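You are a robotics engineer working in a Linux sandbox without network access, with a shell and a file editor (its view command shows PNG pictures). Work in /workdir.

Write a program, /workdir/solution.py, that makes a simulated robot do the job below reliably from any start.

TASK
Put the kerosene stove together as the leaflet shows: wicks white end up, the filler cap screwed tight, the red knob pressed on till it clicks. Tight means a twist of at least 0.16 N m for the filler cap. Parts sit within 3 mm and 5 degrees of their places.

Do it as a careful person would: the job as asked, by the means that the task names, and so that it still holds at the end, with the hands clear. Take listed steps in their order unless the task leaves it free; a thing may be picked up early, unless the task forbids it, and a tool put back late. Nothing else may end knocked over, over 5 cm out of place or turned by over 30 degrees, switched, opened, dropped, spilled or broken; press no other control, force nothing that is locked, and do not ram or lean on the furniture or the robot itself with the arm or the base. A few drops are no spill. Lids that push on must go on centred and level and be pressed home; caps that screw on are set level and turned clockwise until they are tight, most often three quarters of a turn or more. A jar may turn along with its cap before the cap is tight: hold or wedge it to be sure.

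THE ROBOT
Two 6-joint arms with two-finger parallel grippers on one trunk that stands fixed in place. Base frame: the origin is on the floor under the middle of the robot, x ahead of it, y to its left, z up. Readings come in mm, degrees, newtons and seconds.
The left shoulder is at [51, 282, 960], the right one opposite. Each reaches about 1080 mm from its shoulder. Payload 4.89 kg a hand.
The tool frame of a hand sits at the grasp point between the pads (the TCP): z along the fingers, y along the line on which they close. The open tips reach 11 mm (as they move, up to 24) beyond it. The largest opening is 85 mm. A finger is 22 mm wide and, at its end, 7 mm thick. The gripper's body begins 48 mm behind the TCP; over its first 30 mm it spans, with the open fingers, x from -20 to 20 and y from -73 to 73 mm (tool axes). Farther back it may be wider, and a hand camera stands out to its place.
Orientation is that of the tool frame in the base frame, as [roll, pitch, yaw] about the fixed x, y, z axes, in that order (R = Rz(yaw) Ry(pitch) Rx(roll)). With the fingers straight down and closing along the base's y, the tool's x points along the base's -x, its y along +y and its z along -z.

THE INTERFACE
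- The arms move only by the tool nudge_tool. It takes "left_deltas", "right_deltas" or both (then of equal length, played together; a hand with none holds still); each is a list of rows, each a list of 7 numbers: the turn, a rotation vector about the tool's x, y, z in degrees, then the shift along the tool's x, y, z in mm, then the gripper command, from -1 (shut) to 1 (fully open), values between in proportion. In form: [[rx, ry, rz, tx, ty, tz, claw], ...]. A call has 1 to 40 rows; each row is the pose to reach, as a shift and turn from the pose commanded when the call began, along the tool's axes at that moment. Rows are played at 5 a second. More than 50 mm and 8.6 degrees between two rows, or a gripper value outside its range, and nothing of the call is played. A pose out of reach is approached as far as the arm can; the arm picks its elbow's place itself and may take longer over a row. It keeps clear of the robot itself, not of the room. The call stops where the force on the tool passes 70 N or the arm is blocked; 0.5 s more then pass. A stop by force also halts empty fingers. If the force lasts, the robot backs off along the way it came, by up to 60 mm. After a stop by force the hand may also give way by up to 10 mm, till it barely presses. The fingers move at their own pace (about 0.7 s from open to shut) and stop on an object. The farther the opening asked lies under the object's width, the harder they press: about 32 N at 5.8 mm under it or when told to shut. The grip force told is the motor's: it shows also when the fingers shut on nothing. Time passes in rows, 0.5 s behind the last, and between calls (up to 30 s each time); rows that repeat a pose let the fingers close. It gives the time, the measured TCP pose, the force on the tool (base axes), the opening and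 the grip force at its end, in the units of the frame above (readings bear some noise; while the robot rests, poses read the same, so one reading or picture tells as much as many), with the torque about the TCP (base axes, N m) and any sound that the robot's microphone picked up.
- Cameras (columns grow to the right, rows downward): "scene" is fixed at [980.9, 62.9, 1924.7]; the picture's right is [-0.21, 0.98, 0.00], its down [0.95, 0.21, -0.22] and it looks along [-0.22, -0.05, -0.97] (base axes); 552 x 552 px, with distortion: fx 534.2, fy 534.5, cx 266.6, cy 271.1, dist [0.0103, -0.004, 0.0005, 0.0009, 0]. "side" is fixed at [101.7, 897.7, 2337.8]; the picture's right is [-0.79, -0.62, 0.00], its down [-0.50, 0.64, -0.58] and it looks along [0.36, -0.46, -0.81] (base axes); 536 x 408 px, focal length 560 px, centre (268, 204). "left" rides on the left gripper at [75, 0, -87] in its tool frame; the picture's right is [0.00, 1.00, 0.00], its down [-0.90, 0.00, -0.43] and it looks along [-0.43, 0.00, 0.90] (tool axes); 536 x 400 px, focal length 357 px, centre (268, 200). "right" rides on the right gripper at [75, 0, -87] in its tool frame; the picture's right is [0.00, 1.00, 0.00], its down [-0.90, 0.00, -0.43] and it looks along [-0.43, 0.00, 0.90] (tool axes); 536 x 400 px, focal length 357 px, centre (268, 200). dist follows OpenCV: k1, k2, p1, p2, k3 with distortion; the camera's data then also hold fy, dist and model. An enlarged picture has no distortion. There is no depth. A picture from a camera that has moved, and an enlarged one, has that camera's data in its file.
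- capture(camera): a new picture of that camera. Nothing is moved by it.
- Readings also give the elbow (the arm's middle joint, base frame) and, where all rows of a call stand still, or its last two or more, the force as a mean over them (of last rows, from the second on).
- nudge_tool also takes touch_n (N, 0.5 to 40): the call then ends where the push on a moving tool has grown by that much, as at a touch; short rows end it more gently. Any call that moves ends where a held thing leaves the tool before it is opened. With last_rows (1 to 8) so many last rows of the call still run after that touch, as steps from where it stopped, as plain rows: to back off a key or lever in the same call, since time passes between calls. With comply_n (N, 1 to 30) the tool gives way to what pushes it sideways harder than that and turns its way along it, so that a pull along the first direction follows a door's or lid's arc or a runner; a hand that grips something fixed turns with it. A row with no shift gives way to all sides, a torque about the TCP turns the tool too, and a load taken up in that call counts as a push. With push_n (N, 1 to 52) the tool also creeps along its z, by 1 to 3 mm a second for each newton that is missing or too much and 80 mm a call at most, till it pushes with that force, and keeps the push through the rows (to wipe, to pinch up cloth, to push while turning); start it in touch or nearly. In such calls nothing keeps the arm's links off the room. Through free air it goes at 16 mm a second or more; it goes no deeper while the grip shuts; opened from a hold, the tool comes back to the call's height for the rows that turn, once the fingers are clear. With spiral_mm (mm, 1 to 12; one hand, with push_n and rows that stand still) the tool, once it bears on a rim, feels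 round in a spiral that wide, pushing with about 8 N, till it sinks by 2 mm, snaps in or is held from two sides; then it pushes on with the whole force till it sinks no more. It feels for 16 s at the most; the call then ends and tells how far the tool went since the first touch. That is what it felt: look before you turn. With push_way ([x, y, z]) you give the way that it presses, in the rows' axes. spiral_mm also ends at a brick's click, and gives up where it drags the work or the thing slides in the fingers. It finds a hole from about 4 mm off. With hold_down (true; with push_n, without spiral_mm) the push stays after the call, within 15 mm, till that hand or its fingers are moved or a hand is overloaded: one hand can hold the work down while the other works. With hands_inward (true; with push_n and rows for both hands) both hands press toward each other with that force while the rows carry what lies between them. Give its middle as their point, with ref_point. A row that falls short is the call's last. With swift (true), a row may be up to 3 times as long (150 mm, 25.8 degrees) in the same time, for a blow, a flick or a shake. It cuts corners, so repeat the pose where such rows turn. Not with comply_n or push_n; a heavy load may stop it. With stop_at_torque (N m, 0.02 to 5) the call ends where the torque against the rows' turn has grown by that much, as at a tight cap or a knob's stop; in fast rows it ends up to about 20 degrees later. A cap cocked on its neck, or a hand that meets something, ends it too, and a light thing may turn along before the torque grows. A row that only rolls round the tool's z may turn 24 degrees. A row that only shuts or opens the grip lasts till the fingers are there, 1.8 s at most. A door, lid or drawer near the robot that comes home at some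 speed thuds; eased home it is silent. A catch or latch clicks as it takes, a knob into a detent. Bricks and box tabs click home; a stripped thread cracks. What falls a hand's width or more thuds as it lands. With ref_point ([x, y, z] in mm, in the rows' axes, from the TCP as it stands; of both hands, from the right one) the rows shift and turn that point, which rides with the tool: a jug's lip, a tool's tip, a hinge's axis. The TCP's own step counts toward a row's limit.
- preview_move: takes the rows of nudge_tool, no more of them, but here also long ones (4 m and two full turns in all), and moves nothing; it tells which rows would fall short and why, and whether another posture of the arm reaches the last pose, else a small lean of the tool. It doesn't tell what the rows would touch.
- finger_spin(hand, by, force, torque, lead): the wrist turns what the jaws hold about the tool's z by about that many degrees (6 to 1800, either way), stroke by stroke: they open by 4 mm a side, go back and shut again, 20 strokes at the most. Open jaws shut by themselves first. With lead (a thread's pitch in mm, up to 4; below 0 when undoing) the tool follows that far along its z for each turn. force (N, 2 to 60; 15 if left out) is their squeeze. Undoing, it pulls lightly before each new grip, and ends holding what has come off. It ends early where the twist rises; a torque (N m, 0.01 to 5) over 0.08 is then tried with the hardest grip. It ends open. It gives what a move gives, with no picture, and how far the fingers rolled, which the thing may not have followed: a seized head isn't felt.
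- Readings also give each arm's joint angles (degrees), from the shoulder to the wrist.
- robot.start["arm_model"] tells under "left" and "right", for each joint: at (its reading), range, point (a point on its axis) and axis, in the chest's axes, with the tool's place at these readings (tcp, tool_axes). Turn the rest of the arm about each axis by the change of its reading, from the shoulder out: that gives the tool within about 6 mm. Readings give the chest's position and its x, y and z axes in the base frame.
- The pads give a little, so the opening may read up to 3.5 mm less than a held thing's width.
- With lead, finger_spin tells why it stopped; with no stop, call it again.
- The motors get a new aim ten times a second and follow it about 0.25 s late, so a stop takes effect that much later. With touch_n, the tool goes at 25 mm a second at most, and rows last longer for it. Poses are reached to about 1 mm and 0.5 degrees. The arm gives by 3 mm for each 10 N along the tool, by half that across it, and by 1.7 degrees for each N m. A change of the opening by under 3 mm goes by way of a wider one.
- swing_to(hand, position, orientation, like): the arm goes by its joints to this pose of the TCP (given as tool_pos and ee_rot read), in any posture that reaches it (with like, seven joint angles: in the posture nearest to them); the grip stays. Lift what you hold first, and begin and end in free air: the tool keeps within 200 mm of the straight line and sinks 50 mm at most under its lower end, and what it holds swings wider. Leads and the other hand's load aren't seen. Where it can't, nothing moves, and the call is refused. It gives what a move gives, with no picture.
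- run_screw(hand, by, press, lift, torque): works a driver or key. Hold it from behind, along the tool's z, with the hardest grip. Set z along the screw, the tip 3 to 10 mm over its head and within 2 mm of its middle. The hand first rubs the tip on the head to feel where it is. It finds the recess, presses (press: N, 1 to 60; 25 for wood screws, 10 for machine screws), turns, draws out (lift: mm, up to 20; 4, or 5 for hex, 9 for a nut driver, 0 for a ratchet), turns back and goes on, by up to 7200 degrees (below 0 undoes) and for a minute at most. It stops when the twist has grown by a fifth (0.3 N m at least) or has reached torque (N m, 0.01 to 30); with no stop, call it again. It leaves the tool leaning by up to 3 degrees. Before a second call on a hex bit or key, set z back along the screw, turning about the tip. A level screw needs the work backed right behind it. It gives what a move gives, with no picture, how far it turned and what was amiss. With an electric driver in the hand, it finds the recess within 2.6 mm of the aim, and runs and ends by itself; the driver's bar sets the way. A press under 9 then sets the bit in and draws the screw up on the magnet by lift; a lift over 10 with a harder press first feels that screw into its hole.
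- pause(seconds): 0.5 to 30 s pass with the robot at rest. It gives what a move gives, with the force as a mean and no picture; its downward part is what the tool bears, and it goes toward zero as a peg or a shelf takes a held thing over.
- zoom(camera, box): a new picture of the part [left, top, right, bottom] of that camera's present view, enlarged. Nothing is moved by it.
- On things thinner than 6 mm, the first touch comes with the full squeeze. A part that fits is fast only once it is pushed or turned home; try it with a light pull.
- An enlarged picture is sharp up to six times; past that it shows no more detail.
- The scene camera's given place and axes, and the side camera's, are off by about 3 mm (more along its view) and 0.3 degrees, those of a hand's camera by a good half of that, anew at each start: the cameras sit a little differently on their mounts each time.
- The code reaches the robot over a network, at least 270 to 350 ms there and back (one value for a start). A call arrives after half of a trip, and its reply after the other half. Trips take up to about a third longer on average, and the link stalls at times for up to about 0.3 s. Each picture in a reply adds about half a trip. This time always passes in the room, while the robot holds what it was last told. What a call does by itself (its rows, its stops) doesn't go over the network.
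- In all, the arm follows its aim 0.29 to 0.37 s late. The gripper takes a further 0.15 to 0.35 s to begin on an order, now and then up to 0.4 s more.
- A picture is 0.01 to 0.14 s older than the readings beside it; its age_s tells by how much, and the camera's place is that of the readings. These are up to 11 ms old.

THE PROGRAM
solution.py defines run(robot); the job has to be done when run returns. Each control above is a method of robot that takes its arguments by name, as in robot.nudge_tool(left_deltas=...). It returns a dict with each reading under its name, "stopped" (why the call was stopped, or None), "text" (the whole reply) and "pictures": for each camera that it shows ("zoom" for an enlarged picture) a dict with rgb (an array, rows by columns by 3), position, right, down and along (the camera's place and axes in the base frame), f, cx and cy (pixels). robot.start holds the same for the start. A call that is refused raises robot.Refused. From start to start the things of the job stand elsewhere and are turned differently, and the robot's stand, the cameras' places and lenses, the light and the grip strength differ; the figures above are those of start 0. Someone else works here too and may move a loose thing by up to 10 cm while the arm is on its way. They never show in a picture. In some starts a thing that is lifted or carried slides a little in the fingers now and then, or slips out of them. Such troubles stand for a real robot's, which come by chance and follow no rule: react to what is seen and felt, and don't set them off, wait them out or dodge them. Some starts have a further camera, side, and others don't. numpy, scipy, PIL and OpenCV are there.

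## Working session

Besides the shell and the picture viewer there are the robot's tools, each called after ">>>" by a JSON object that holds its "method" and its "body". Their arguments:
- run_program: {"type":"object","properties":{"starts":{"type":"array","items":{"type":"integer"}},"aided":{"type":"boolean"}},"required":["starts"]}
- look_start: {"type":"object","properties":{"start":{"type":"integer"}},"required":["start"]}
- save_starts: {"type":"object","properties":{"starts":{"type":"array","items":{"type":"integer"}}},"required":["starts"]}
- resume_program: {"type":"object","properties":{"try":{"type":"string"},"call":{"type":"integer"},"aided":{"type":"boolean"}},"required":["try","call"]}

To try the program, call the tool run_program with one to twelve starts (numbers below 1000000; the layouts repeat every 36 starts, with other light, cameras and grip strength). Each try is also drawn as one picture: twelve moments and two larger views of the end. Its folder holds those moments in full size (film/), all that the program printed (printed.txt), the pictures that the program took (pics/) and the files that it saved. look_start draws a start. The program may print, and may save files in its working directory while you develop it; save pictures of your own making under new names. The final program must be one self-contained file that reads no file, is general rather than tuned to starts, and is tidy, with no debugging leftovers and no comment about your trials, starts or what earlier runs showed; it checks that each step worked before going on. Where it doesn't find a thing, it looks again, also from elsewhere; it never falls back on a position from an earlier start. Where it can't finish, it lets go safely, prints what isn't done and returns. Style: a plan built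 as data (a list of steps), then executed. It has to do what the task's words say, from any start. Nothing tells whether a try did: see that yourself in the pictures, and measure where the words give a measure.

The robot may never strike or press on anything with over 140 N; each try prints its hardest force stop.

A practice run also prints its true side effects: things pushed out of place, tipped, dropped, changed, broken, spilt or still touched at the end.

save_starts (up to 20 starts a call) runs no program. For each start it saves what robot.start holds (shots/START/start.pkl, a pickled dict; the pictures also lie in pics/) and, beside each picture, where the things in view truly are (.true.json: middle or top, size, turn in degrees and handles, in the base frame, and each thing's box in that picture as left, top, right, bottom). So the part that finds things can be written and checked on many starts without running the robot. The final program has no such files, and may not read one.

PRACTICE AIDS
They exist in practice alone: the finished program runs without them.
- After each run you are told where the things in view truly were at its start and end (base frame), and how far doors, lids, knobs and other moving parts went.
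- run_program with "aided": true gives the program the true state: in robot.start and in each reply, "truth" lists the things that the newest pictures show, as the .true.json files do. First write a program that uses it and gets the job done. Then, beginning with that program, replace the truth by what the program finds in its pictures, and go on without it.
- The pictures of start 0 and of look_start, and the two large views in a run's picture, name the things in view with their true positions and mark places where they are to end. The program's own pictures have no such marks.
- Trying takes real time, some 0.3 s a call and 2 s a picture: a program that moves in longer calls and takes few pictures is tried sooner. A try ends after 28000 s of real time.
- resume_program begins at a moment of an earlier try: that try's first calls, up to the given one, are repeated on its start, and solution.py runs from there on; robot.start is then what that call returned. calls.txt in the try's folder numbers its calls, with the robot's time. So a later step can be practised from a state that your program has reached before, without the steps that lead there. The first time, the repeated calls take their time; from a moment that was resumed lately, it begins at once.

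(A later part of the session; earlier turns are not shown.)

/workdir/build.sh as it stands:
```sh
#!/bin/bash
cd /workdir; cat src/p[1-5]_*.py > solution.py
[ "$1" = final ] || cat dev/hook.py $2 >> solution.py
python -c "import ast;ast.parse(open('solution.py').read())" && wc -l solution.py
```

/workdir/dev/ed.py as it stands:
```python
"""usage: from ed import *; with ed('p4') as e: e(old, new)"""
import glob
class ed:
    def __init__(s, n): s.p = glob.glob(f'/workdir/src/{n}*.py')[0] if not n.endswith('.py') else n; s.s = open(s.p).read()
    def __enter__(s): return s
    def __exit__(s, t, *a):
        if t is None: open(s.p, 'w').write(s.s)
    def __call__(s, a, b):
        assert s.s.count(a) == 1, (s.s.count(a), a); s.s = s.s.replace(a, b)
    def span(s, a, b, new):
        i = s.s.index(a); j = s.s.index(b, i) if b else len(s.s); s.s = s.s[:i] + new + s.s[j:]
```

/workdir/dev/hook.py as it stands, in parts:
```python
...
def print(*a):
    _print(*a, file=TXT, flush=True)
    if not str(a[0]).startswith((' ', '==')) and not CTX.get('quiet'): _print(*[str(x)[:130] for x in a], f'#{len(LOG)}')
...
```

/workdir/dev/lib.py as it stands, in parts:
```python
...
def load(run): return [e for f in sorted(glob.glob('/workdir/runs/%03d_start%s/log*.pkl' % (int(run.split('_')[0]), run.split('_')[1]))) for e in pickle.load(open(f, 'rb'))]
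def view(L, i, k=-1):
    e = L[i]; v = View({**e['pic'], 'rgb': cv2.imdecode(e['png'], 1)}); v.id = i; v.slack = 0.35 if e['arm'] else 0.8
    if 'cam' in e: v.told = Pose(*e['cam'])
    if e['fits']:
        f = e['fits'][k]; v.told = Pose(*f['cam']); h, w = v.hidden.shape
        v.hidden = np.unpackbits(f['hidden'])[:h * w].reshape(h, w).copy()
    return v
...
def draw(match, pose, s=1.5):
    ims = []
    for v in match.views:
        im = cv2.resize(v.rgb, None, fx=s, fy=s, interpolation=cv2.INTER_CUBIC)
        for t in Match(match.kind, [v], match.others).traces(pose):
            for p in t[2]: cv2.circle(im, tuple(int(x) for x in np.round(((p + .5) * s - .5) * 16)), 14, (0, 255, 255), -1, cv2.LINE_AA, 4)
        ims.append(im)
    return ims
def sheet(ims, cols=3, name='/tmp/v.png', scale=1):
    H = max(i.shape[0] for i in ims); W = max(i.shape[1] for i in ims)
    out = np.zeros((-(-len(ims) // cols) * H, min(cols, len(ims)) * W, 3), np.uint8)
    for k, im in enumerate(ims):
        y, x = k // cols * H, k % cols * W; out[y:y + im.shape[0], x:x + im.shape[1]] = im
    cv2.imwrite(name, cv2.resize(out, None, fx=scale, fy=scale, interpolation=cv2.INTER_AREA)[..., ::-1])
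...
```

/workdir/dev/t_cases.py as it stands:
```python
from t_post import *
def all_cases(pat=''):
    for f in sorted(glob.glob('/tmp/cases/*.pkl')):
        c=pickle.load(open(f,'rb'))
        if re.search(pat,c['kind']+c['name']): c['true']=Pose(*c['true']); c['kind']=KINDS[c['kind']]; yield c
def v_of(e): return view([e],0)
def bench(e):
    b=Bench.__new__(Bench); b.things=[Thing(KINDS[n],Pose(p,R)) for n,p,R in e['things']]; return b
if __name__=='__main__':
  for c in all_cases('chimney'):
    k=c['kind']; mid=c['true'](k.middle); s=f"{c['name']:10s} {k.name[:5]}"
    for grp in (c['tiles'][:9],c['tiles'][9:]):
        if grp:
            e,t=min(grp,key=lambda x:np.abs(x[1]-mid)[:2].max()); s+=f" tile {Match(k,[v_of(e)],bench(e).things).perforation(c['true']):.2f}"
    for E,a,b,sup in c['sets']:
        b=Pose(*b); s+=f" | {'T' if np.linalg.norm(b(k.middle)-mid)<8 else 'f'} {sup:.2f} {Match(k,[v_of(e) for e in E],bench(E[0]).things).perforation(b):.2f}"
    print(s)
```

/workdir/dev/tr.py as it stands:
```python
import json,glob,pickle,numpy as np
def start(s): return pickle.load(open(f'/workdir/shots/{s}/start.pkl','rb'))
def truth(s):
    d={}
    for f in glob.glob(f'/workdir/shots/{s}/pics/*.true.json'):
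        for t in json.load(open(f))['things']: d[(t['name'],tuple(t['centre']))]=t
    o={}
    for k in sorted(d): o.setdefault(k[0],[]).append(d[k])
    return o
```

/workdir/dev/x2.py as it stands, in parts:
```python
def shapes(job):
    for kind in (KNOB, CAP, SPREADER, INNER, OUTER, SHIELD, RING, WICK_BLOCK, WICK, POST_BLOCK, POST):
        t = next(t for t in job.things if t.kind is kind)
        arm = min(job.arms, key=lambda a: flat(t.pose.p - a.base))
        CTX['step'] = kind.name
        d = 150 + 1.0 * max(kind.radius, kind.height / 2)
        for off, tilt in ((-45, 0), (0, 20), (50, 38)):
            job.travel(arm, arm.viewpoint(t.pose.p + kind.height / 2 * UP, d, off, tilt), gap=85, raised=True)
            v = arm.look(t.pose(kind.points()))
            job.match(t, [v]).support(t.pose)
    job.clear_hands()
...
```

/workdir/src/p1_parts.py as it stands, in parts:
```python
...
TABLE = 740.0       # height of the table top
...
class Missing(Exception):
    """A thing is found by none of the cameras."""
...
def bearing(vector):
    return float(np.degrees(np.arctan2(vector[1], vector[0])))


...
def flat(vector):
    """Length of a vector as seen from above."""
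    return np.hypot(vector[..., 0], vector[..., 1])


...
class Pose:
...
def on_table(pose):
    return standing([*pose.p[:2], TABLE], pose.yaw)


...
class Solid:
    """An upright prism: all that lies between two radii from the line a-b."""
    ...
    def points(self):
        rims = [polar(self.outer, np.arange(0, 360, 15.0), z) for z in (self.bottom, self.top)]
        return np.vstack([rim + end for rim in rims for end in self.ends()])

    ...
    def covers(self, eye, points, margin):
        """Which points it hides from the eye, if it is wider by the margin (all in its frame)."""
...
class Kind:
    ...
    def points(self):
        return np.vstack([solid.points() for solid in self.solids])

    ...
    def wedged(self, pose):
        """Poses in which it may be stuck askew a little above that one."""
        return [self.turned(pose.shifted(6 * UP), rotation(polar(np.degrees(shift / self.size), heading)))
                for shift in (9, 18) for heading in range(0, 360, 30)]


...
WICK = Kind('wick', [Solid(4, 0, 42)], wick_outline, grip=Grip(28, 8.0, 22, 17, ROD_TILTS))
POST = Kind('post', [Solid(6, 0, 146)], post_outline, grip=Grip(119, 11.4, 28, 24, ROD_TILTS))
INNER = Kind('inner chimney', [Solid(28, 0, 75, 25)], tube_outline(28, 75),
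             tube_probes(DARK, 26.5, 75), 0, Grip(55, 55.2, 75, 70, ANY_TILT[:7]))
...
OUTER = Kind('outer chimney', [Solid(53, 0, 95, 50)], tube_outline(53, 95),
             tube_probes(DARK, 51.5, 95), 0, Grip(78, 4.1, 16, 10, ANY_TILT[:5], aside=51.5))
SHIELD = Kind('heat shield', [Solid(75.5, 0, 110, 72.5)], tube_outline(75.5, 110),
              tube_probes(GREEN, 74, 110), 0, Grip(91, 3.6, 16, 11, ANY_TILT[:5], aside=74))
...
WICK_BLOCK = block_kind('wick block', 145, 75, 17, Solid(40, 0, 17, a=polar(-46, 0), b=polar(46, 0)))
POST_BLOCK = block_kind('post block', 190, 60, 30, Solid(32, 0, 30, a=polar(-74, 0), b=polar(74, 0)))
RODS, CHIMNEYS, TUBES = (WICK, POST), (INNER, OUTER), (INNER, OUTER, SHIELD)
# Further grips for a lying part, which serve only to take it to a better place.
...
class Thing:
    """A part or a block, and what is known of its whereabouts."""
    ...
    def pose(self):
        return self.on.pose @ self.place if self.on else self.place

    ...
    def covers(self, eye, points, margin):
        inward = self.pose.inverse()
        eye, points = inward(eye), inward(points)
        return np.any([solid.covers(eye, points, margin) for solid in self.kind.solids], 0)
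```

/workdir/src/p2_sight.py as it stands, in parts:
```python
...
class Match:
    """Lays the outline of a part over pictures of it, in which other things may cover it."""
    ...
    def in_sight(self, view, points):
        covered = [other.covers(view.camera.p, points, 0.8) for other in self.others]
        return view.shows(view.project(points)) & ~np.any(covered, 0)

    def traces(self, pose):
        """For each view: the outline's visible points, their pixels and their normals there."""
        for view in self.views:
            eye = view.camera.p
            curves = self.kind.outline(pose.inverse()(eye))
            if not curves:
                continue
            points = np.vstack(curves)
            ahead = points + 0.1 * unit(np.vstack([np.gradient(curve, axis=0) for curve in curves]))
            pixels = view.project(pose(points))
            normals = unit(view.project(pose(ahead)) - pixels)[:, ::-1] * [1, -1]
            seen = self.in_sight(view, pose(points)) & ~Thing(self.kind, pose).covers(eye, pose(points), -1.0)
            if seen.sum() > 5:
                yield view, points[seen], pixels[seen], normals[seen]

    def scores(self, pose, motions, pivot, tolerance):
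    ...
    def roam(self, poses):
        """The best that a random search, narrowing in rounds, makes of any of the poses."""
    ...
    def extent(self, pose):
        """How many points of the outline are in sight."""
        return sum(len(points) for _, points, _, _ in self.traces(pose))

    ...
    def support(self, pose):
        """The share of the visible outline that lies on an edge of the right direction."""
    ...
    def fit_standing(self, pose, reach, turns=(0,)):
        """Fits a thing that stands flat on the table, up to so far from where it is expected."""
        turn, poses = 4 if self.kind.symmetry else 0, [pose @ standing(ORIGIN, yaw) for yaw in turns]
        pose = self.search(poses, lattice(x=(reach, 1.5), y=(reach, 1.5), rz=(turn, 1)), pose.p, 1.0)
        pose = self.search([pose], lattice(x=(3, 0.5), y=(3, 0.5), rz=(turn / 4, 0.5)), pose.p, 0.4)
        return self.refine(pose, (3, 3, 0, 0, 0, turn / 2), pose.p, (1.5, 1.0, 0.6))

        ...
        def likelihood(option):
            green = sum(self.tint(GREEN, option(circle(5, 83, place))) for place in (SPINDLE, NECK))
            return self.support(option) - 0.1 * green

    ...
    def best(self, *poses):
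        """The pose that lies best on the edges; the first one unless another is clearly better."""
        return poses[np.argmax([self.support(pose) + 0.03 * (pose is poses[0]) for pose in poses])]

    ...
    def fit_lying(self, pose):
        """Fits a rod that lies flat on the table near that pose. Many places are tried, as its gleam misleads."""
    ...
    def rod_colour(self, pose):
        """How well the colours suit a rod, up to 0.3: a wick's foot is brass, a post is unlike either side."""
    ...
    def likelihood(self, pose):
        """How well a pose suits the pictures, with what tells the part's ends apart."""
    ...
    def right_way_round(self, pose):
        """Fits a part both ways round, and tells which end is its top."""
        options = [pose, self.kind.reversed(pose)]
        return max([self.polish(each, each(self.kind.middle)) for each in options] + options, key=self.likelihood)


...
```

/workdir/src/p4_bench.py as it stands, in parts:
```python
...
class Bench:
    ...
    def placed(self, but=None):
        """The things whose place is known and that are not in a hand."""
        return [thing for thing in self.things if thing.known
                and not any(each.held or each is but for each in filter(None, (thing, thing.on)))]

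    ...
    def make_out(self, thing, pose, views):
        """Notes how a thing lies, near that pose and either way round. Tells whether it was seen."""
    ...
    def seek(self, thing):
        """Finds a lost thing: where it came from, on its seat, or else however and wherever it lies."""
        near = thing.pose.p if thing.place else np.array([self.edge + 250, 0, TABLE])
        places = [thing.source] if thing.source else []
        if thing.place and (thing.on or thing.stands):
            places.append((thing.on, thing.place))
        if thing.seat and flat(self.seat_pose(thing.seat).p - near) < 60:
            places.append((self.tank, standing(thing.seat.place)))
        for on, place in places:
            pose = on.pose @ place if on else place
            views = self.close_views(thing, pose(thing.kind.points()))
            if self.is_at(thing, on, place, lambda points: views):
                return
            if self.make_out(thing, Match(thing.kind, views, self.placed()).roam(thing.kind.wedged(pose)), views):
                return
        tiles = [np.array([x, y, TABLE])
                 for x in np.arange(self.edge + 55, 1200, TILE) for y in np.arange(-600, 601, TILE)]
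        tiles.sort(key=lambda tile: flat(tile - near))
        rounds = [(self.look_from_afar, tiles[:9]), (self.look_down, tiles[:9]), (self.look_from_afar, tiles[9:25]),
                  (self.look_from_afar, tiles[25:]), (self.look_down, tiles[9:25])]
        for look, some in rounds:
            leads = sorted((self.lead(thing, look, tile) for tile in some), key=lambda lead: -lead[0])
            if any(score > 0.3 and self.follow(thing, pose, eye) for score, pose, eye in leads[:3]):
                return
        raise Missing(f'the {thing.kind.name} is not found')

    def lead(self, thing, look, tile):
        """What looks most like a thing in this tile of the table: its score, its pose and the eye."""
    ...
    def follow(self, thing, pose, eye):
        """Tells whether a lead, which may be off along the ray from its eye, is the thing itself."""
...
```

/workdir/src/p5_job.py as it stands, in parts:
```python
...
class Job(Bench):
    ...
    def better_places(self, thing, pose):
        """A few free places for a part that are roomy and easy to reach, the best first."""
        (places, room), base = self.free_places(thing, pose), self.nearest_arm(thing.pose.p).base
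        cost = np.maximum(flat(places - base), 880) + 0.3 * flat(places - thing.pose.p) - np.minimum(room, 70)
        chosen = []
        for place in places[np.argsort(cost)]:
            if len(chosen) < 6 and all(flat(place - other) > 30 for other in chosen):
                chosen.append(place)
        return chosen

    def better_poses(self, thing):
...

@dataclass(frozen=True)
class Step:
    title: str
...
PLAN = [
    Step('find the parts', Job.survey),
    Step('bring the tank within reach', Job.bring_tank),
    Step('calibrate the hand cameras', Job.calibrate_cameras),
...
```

View /tmp/v.png

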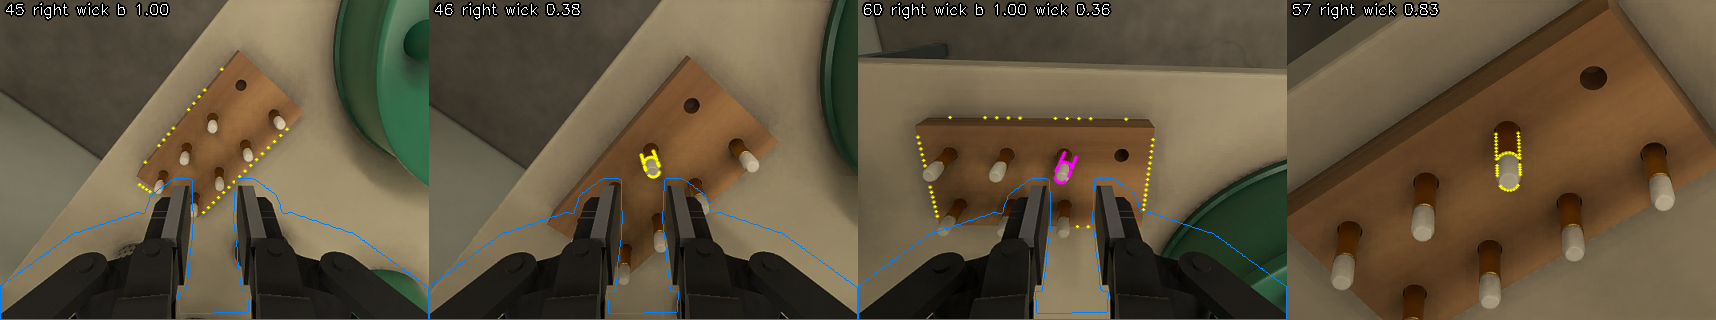

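```bash
cd /workdir/dev && export OMP_NUM_THREADS=1 OPENBLAS_NUM_THREADS=1; cat > t_blk.py <<'E'
from t_cases import *
import collections
R=collections.defaultdict(list)
for run in sys.argv[1:]:
    L=load(run); rows=collections.defaultdict(list)
    for i,e in enumerate(L):
        for k in (WICK_BLOCK,POST_BLOCK):
            F=[f for f in e['fits'] if f['kind']==k.name]
            if not F or e['step'] in ('find the parts','bring the tank within reach') or max(f['s'] for f in F)<0.5: continue
            v=view(L,i); O=[o for o in bench(e).things if o.kind is not k]; p0=Pose(F[0]['p'],F[0]['R']); r=[]
            for kk in (k,replace(k,solids=[Solid(5,0,k.height)])):
                m=Match(kk,[v],O); p=m.best(*(m.fit_standing(on_table(p0),reach) for reach in (1.5,12))); r.append([*p.p[:2],m.support(p),m.extent(p)])
            rows[k.name,bool(e['arm'])].append(r)
    for (n,arm),r in rows.items():
        if not rows.get((n,True)): continue
        r=np.array(r); ref=np.median(np.array(rows[n,True])[:,0,:2],0); d=flat(r[...,:2]-ref)
        print(run,n,arm,len(r),'mean',d.mean(0),'max',d.max(0),'minsup',r[...,2].min(0),'ext',r[...,3].mean(0),flush=True)
E
timeout 550 python t_blk.py 46_240 46_255 46_237 46_241 46_253 46_257; cat /tmp/l0.txt /tmp/l1.txt | sort
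```

```text
46_240 wick block True 18 mean [0.7  0.36] max [6.1  0.67] minsup [0.89 0.88] ext [43.67 52.17]
46_240 wick block False 2 mean [4.87 1.79] max [8.06 1.81] minsup [0.98 0.97] ext [42. 61.]
46_240 post block False 2 mean [2.65 3.32] max [2.65 3.33] minsup [1.   0.88] ext [37. 59.]
46_240 post block True 6 mean [0.32 0.32] max [0.78 0.76] minsup [1. 1.] ext [51. 57.]
46_255 wick block False 7 mean [2.3  2.32] max [2.46 2.45] minsup [0.9  0.94] ext [41.43 63.43]
46_255 post block False 7 mean [3.18 2.77] max [3.22 2.93] minsup [1. 1.] ext [36.43 60.43]
46_255 wick block True 18 mean [0.19 0.19] max [0.69 0.66] minsup [0.82 0.82] ext [45.5  51.56]
46_255 post block True 6 mean [0.26 0.25] max [0.47 0.47] minsup [0.98 0.98] ext [47.17 52.33]
46_237 wick block True 15 mean [0.24 0.22] max [0.46 0.49] minsup [0.84 0.85] ext [41.4  49.47]
46_237 post block True 7 mean [0.29 0.29] max [0.85 0.85] minsup [0.97 0.97] ext [45.86 49.86]
46_241 wick block True 15 mean [0.29 0.41] max [0.68 2.64] minsup [0.95 0.83] ext [44.47 53.13]
46_241 wick block False 1 mean [1.94 2.12] max [1.94 2.12] minsup [1. 1.] ext [42. 64.]
46_241 post block False 1 mean [1.51 1.34] max [1.51 1.34] minsup [1. 1.] ext [38. 60.]
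46_241 post block True 7 mean [0.18 0.17] max [0.42 0.42] minsup [0.86 0.87] ext [49.   53.71]
46_253 wick block True 16 mean [0.32 0.26] max [1.01 0.42] minsup [0.77 0.82] ext [47.   55.25]
46_253 post block True 7 mean [0.24 0.23] max [0.43 0.44] minsup [0.98 0.98] ext [50.86 56.  ]
46_253 wick block False 1 mean [1.86 1.86] max [1.86 1.86] minsup [1. 1.] ext [58. 64.]
46_253 post block False 1 mean [2.5  1.67] max [2.5  1.67] minsup [1.   0.77] ext [42. 64.]
46_257 wick block True 14 mean [0.53 0.49] max [2.15 2.14] minsup [0.91 0.9 ] ext [39.21 51.43]
46_257 post block True 7 mean [0.16 0.16] max [0.29 0.28] minsup [0.96 0.96] ext [52.14 58.29]
45_3:184   post | f1.07/90 f1.06/90 f0.99/90 f0.91/90 f0.89/90 |  53s
```

```bash
cd /workdir/dev && python - <<'E'
import sys; sys.path.insert(0,'/workdir/dev')
from ed import *
with ed('p2') as e:
    e('''            seen = self.in_sight(view, pose(points)) & ~Thing(self.kind, pose).covers(eye, pose(points), -1.0)
''','''            seen = self.in_sight(view, pose(points))
            if self.kind not in BLOCKS:
                seen &= ~Thing(self.kind, pose).covers(eye, pose(points), -1.0)
''')
with ed('p1') as e:
    e('''RODS, CHIMNEYS, TUBES = (WICK, POST), (INNER, OUTER), (INNER, OUTER, SHIELD)''','''BLOCKS, RODS, CHIMNEYS, TUBES = (WICK_BLOCK, POST_BLOCK), (WICK, POST), (INNER, OUTER), (INNER, OUTER, SHIELD)''')
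E
pgrep -fa t_lead3; sleep 420; cat /tmp/l0.txt /tmp/l1.txt | sort
```

```text
4672 timeout 1500 python t_lead3.py 0 46_|47_1[46]|47_2:284|47_5:276|45_3|45_6:362|45_6:402
4674 timeout 1500 python t_lead3.py 1 46_|47_1[46]|47_2:284|47_5:276|45_3|45_6:362|45_6:402
45_3:184   post | f1.07/90 f1.06/90 f0.99/90 f0.91/90 f0.89/90 |  53s
45_6:362   post | T1.09/90 f0.82/0 f0.82/90 f0.79/90 f0.68/90 | f1.07/90 f0.89/90 f0.84/90 f0.80/90 f0.78/90 122s
45_6:402   post | T1.05/90 f0.84/90 f0.80/90 f0.77/90 f0.70/90 |  69s
46_252:73  wick | T1.01/30 f0.66/30 f0.65/90 f0.62/30 f0.60/30 | T0.92/30 T0.85/30 f0.69/0 f0.63/30 f0.62/90 49s
46_254:113 inner | f0.95/90 f0.94/0 T0.93/90 f0.89/90 f0.86/90 | T1.17/90 f0.87/90 f0.81/90 f0.72/90 f0.71/90 89s
46_255:165 inner | T1.25/90 T1.21/90 f0.97/90 f0.91/90 f0.88/90 |  47s
46_255:196 inner | T1.26/90 f0.97/90 f0.94/90 f0.93/90 f0.88/90 |  49s
46_255:86  wick | T1.07/90 f0.91/0 f0.88/0 T0.77/30 f0.68/30 |  29s
47_14:131  inner | T1.18/90 f0.85/90 f0.72/90 f0.69/90 f0.69/90 |  45s
47_14:179  inner | T1.30/90 T1.30/90 f0.95/90 f0.94/90 f0.92/90 |  45s
47_14:214  outer | T1.13/90 T1.12/90 T1.00/90 f0.64/90 f0.48/90 |  67s
47_14:38   outer | T1.03/90 f0.77/90 f0.76/90 f0.66/90 f0.63/90 |  71s
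47_14:79   inner | T1.20/90 f0.98/90 f0.86/90 f0.85/0 f0.77/90 |  48s
47_16:100  inner | T1.16/90 f0.82/90 f0.79/0 f0.70/90 f0.70/90 |  46s
47_16:150  outer | T1.10/90 f0.75/0 f0.70/0 f0.69/90 f0.65/0 |  78s
47_16:176  outer | T1.10/90 f0.74/0 f0.70/0 f0.66/90 f0.65/90 |  79s
```

```bash
cd /workdir/dev && export OMP_NUM_THREADS=1 OPENBLAS_NUM_THREADS=1; sleep 100; cat /tmp/l0.txt /tmp/l1.txt | sort | tail -4; grep -A9 -m1 "LEAD 184" ../runs/045_start3/log.txt | grep LEAD; grep -m1 "found post on None" ../runs/045_start3/log.txt;  python - <<'E'
from t_cases import *
c=next(all_cases('45_3:184')); k=POST; ims=[]
for e,t in c['tiles'][:9]:
    v=v_of(e); sc,p,eye=bench(e).lead(Thing(k),lambda pts:v,t); print(t,round(sc,2),p(k.middle),round(bearing(p.R[:,2]))); ims.append((sc,draw(Match(k,[v]),p,1)[0]))
sheet([i for s,i in sorted(ims,key=lambda x:-x[0])[:4]],4,scale=0.75)
E
```

```text
47_16:176  outer | T1.10/90 f0.74/0 f0.70/0 f0.66/90 f0.65/90 |  79s
47_16:236  inner | T1.06/90 T1.05/90 T1.01/90 f1.00/90 T1.00/90 | f1.12/90 f1.10/90 T1.06/90 T0.99/90 f0.91/90 93s
47_16:54   outer | T1.09/90 T1.05/90 f0.71/0 f0.61/90 f0.52/90 |  77s
47_5:276   inner | T1.10/90 f0.91/90 f0.85/90 f0.84/90 f0.74/0 |  48s
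  LEAD 184 [667. 120.] 0.91 [711.3 67.0 746.0 lean 90.0 yaw 94.8]
  LEAD 185 [667. 240.] 1.03 [704.6 190.9 746.0 lean 90.0 yaw 108.5]
  LEAD 186 [787. 120.] 1.01 [726.3 104.0 746.0 lean 90.0 yaw 94.8]
  LEAD 187 [787. 240.] 1.05 [713.5 168.8 821.0 lean 90.0 yaw 109.2]
  LEAD 188 [667.   0.] 0.77 [696.6 60.9 746.0 lean 90.0 yaw -16.8]
  LEAD 189 [787.   0.] 0.81 [922.6 -49.8 746.0 lean 90.0 yaw -133.3]
  LEAD 190 [667. 360.] 0.84 [710.5 225.8 746.0 lean 90.0 yaw 109.2]
  LEAD 191 [907. 120.] 0.74 [844.1 128.5 746.0 lean 90.0 yaw -54.0]
  LEAD 192 [787. 360.] 0.89 [711.5 235.8 746.0 lean 90.0 yaw 109.2]
found post on None [740 162 745] lean 91 to -107 
[667. 120. 740.] 0.84 [731. 109. 746.] 75
[667. 240. 740.] 1.06 [723. 264. 746.] 82
[787. 120. 740.] 0.99 [753. 174. 746.] 78
[787. 240. 740.] 1.07 [723. 264. 746.] 82
[667.   0. 740.] 0.75 [719.  34. 813.] 0
[787.   0. 740.] 0.84 [758. -25. 813.] 0
[667. 360. 740.] 0.89 [729. 303. 746.] 82
[907. 120. 740.] 0.73 [856. 100. 813.] 0
[787. 360. 740.] 0.91 [728. 298. 746.] 82
```

View /tmp/v.png

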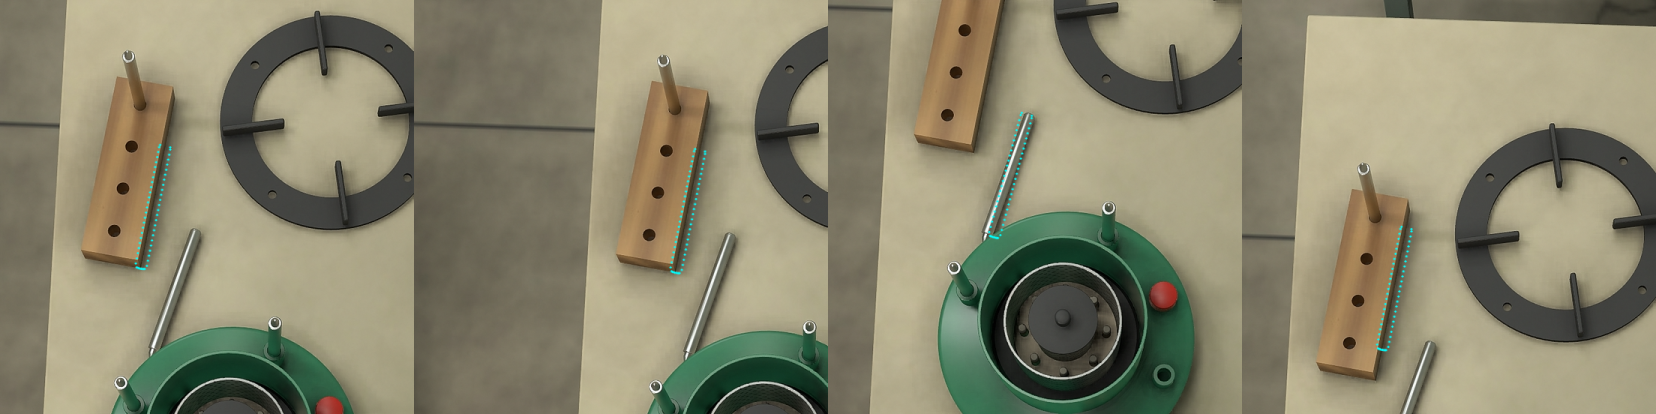

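```bash
cd /workdir/dev && export OMP_NUM_THREADS=1 OPENBLAS_NUM_THREADS=1; pkill -f t_lead3; python - <<'E'
import sys; sys.path.insert(0,'/workdir/dev')
from ed import *
with ed('p4') as e:
    e('''            if any(score > 0.3 and self.follow(thing, pose, eye) for score, pose, eye in leads[:3]):
                return
''','''            distinct = apart([pose(kind.middle) for score, pose, _ in leads if score > 0.5], 0.6 * kind.size)
            if any(self.follow(thing, *leads[index][1:]) for index in distinct[:4]):
                return
''')
    e('''        near = thing.pose.p if thing.place else np.array([self.edge + 250, 0, TABLE])
''','''        kind, near = thing.kind, thing.pose.p if thing.place else np.array([self.edge + 250, 0, TABLE])
''')
    e('''pose(thing.kind.points()))
            if self.is_at''','''pose(kind.points()))
            if self.is_at''')
    e('''Match(thing.kind, views, self.placed()).roam(thing.kind.wedged(pose))''','''Match(kind, views, self.placed()).roam(kind.wedged(pose))''')
    e('''        raise Missing(f'the {thing.kind.name} is not found')''','''        raise Missing(f'the {kind.name} is not found')''')
with ed('p1') as e:
    e('''@dataclass(frozen=True)
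class Pose:''','''def apart(points, distance):
    """The indices of those points that keep a distance from all that were chosen before them."""
    chosen = []
    for index, point in enumerate(points):
        if all(flat(point - points[other]) > distance for other in chosen):
            chosen.append(index)
    return chosen


@dataclass(frozen=True)
class Pose:''')
with ed('p5') as e:
    e('''        chosen = []
        for place in places[np.argsort(cost)]:
            if len(chosen) < 6 and all(flat(place - other) > 30 for other in chosen):
                chosen.append(place)
        return chosen
''','''        places = places[np.argsort(cost)]
        return places[apart(places, 30)[:6]]
''')
E
cat > t_mo.py <<'E'
from t_cases import *
import time
part=int(sys.argv[1])
for n,c in enumerate(all_cases(sys.argv[2])):
    if n%2!=part: continue
    k=c['kind']; mid=c['true'](k.middle); s=f"{c['name']:10s} {k.name[:5]}"
    for E,a,b,sup in c['sets']:
        t=Thing(k); ok=bench(E[0]).make_out(t,Pose(*a),[v_of(e) for e in E]); s+=f" | {ok and round(np.linalg.norm(t.middle-mid),1)}"
    print(s,flush=True)
E
(timeout 280 python t_mo.py 0 "45_3|46_25[24]|47_14:(38|79)|47_16:236|47_2:284|47_5:276|45_12" > /tmp/l0.txt 2>&1 &) ; timeout 280 python t_mo.py 1 "45_3|46_25[24]|47_14:(38|79)|47_16:236|47_2:284|47_5:276|45_12"; cat /tmp/l0.txt; timeout 250 python dry.py "range(0,4)" > /tmp/dry_a2.txt; diff <(head -n $(wc -l < /tmp/dry_a2.txt) /tmp/dry_a1.txt) /tmp/dry_a2.txt | cut -c1-250 | head -20
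```

```text
45_12:52   wick | 0.1
46_252:73  wick | False | False | False | False | False | False | False
47_14:38   outer | False | False | 0.0
47_16:236  inner | False | False | False | False | False | False | False
47_5:276   inner | False | False | 0.0
45_12:113  wick | 0.0
45_3:184   post | False | False | False
46_254:113 inner | False | False | False | 0.0
47_14:79   inner | False | 0.0
47_2:284   outer | 0.2 | False | False | 0.0
1,4c1,4
< 0 red k:r0/-10>27 fille:l0/-20>-73 tank:l0/-13>-13[815.   1.] inner:r0/-10>17 flame:r8/0>17 outer:r8/-10>17!13 heat :r8/-20>17 post:l0/-3>-23 post:l22/7>-23 post:l15/7>-13 post:l0/17>-13 pan s:l0/0>-3 | rows 1848 calls 234 pics 57 spare 5 13s
< 1 tank:r8/20>30[892.   6.] tank:l15/-20>-20[868. -50.] red k:r0/-10>20 fille:l0/-20>-60 tank:r8/20>20[804. -18.] inner:r8/-10>20 flame:r8/-40>20 outer:r29/-20>20!20 heat :r0/-30>10 post:l8/-13>-30 post:l29/-3>-20 post:l8/-3>-20 post:l0/7>-20 pan s:
< 2 tank:l8/-17>-17[820.  -6.] red k:r0/-10>23 fille:l0/-40>-67 inner:r0/-10>23 flame:r8/0>23 outer:r29/-20>13!20 heat :r15/0>13 post:l8/0>-27 post:l29/0>-27 post:l15/10>-17 post:l0/10>-17 pan s:l8/9>3 | rows 1826 calls 233 pics 58 spare 8 14s
< 3 tank:r8/14>14[808. -10.] red k:r15/-20>24 fille:r0/10>-46 inner:r8/-40>24 flame:r0/0>24 outer:r8/-10>24!13 heat :r8/-20>14 post:l0/-6>-16 post:l0/-6>-16 post:l8/4>-26 post:l22/4>-26 pan s:l0/9>24 | rows 1856 calls 229 pics 58 spare 5 15s
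---
> 0 red k:r0/-10>27 fille:l0/-20>-73 tank:l0/-13>-13[815.   1.] inner:r0/-10>17 flame:r8/0>17 outer:r8/-10>17!13 heat :r8/-20>17 post:l0/-3>-23 post:l22/7>-23 post:l15/7>-13 post:l0/17>-13 pan s:l0/0>-3 | rows 1848 calls 234 pics 57 spare 5 14s
> 1 tank:r8/20>30[892.   6.] tank:l15/-20>-20[868. -50.] red k:r0/-10>20 fille:l0/-20>-60 tank:r8/20>20[804. -18.] inner:r8/-10>20 flame:r8/-40>20 outer:r29/-20>20!20 heat :r0/-30>10 post:l8/-13>-30 post:l29/-3>-20 post:l8/-3>-20 post:l0/7>-20 pan s:
> 2 tank:l8/-17>-17[820.  -6.] red k:r0/-10>23 fille:l0/-40>-67 inner:r0/-10>23 flame:r8/0>23 outer:r29/-20>13!20 heat :r15/0>13 post:l8/0>-27 post:l29/0>-27 post:l15/10>-17 post:l0/10>-17 pan s:l8/9>3 | rows 1826 calls 233 pics 58 spare 8 15s
> 3 tank:r8/14>14[808. -10.] red k:r15/-20>24 fille:r0/10>-46 inner:r8/-40>24 flame:r0/0>24 outer:r8/-10>24!13 heat :r8/-20>14 post:l0/-6>-16 post:l0/-6>-16 post:l8/4>-26 post:l22/4>-26 pan s:l0/9>24 | rows 1856 calls 229 pics 58 spare 5 18s
```

```bash
cd /workdir/dev && export OMP_NUM_THREADS=1 OPENBLAS_NUM_THREADS=1; python - <<'E'
from t_cases import *
c=next(all_cases('45_3:184')); k=POST
E,a,b,s=c['sets'][-1]; V=[v_of(e) for e in E]; B=bench(E[0]); m=Match(k,V,B.things); a=Pose(*a); b=Pose(*b)
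d=lambda n,p: print(n,p(k.middle),round(p.lean,1),round(bearing(p.R[:,2])),'sup',round(m.support(p),2),'col',round(m.rod_colour(p),2),'lik',round(m.likelihood(p),2),m.extent(p),Match(k,V).extent(p),'low',p(k.points())[:,2].min().round(1))
d('a',a); d('b',b); f=m.fit_lying(a); d('lying',f); fa=m.right_way_round(a); ff=m.right_way_round(f); d('ra',fa); d('rf',ff)
sheet(draw(m,b,1)+draw(m,max(fa,ff,key=m.likelihood),1))
E
```

```text
a [759.19 153.5  746.  ] 90.0 56 sup 0.19 col 0.01 lik 0.41 182 182 low 740.0
b [740.96 162.9  745.21] 91.0 -107 sup 0.86 col 0.3 lik 1.61 182 182 low 737.9
lying [745.24 163.36 746.  ] 90.0 65 sup 0.49 col 0.07 lik 0.59 182 182 low 740.0
ra [759.19 153.5  746.  ] 90.0 56 sup 0.19 col 0.01 lik 0.41 182 182 low 740.0
rf [745.37 163.77 746.32] 88.1 66 sup 0.5 col 0.07 lik 0.67 182 182 low 737.9
```

View /tmp/v.png

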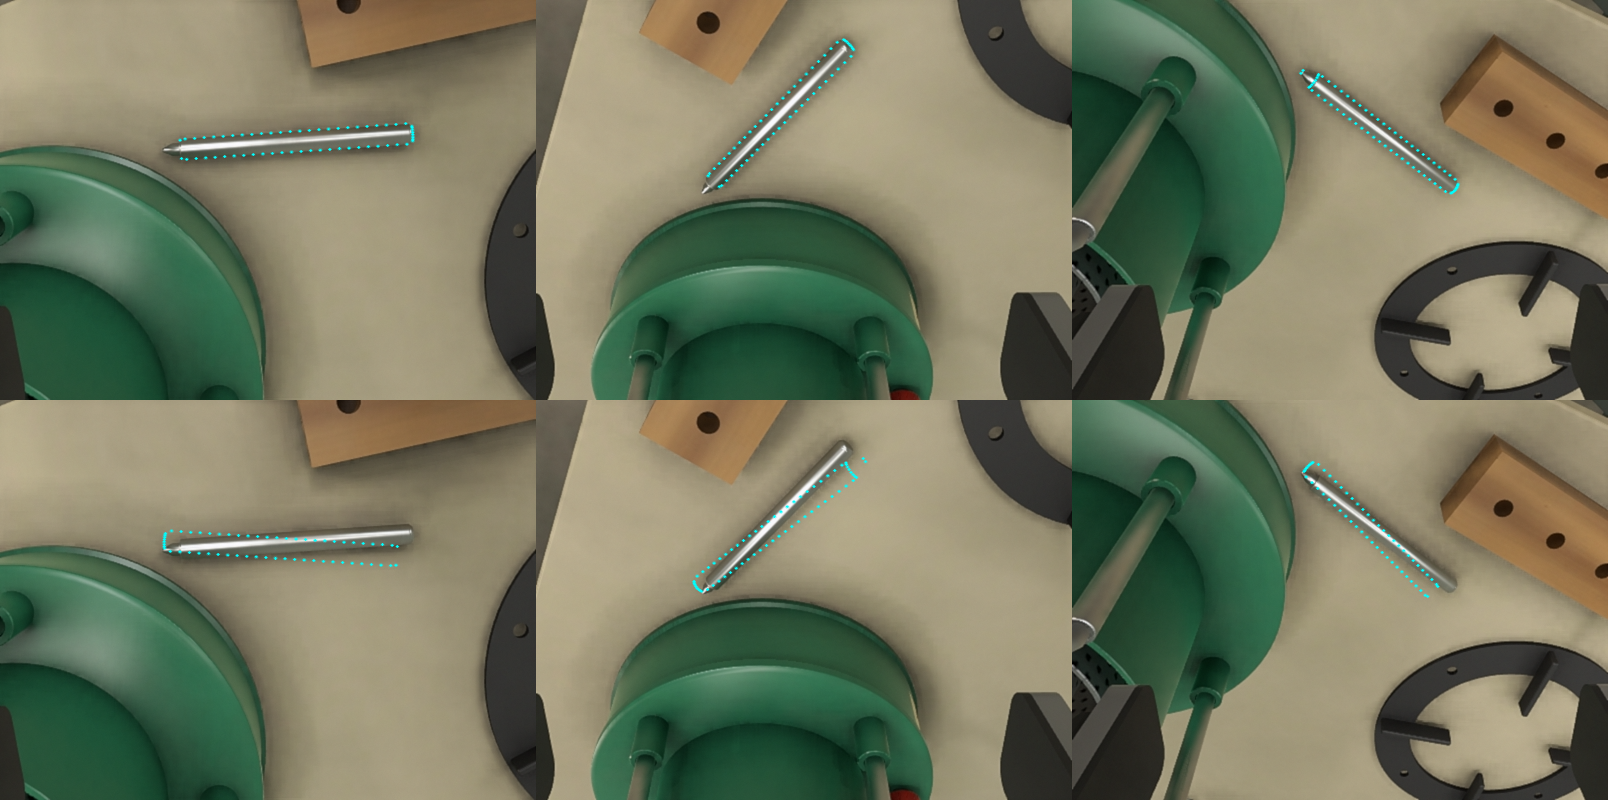

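```bash
cd /workdir && ./build.sh dev; df -h /workdir | tail -1
```

```text
2249 solution.py
/dev/vda        252G  7.8G   74G  10% /
```

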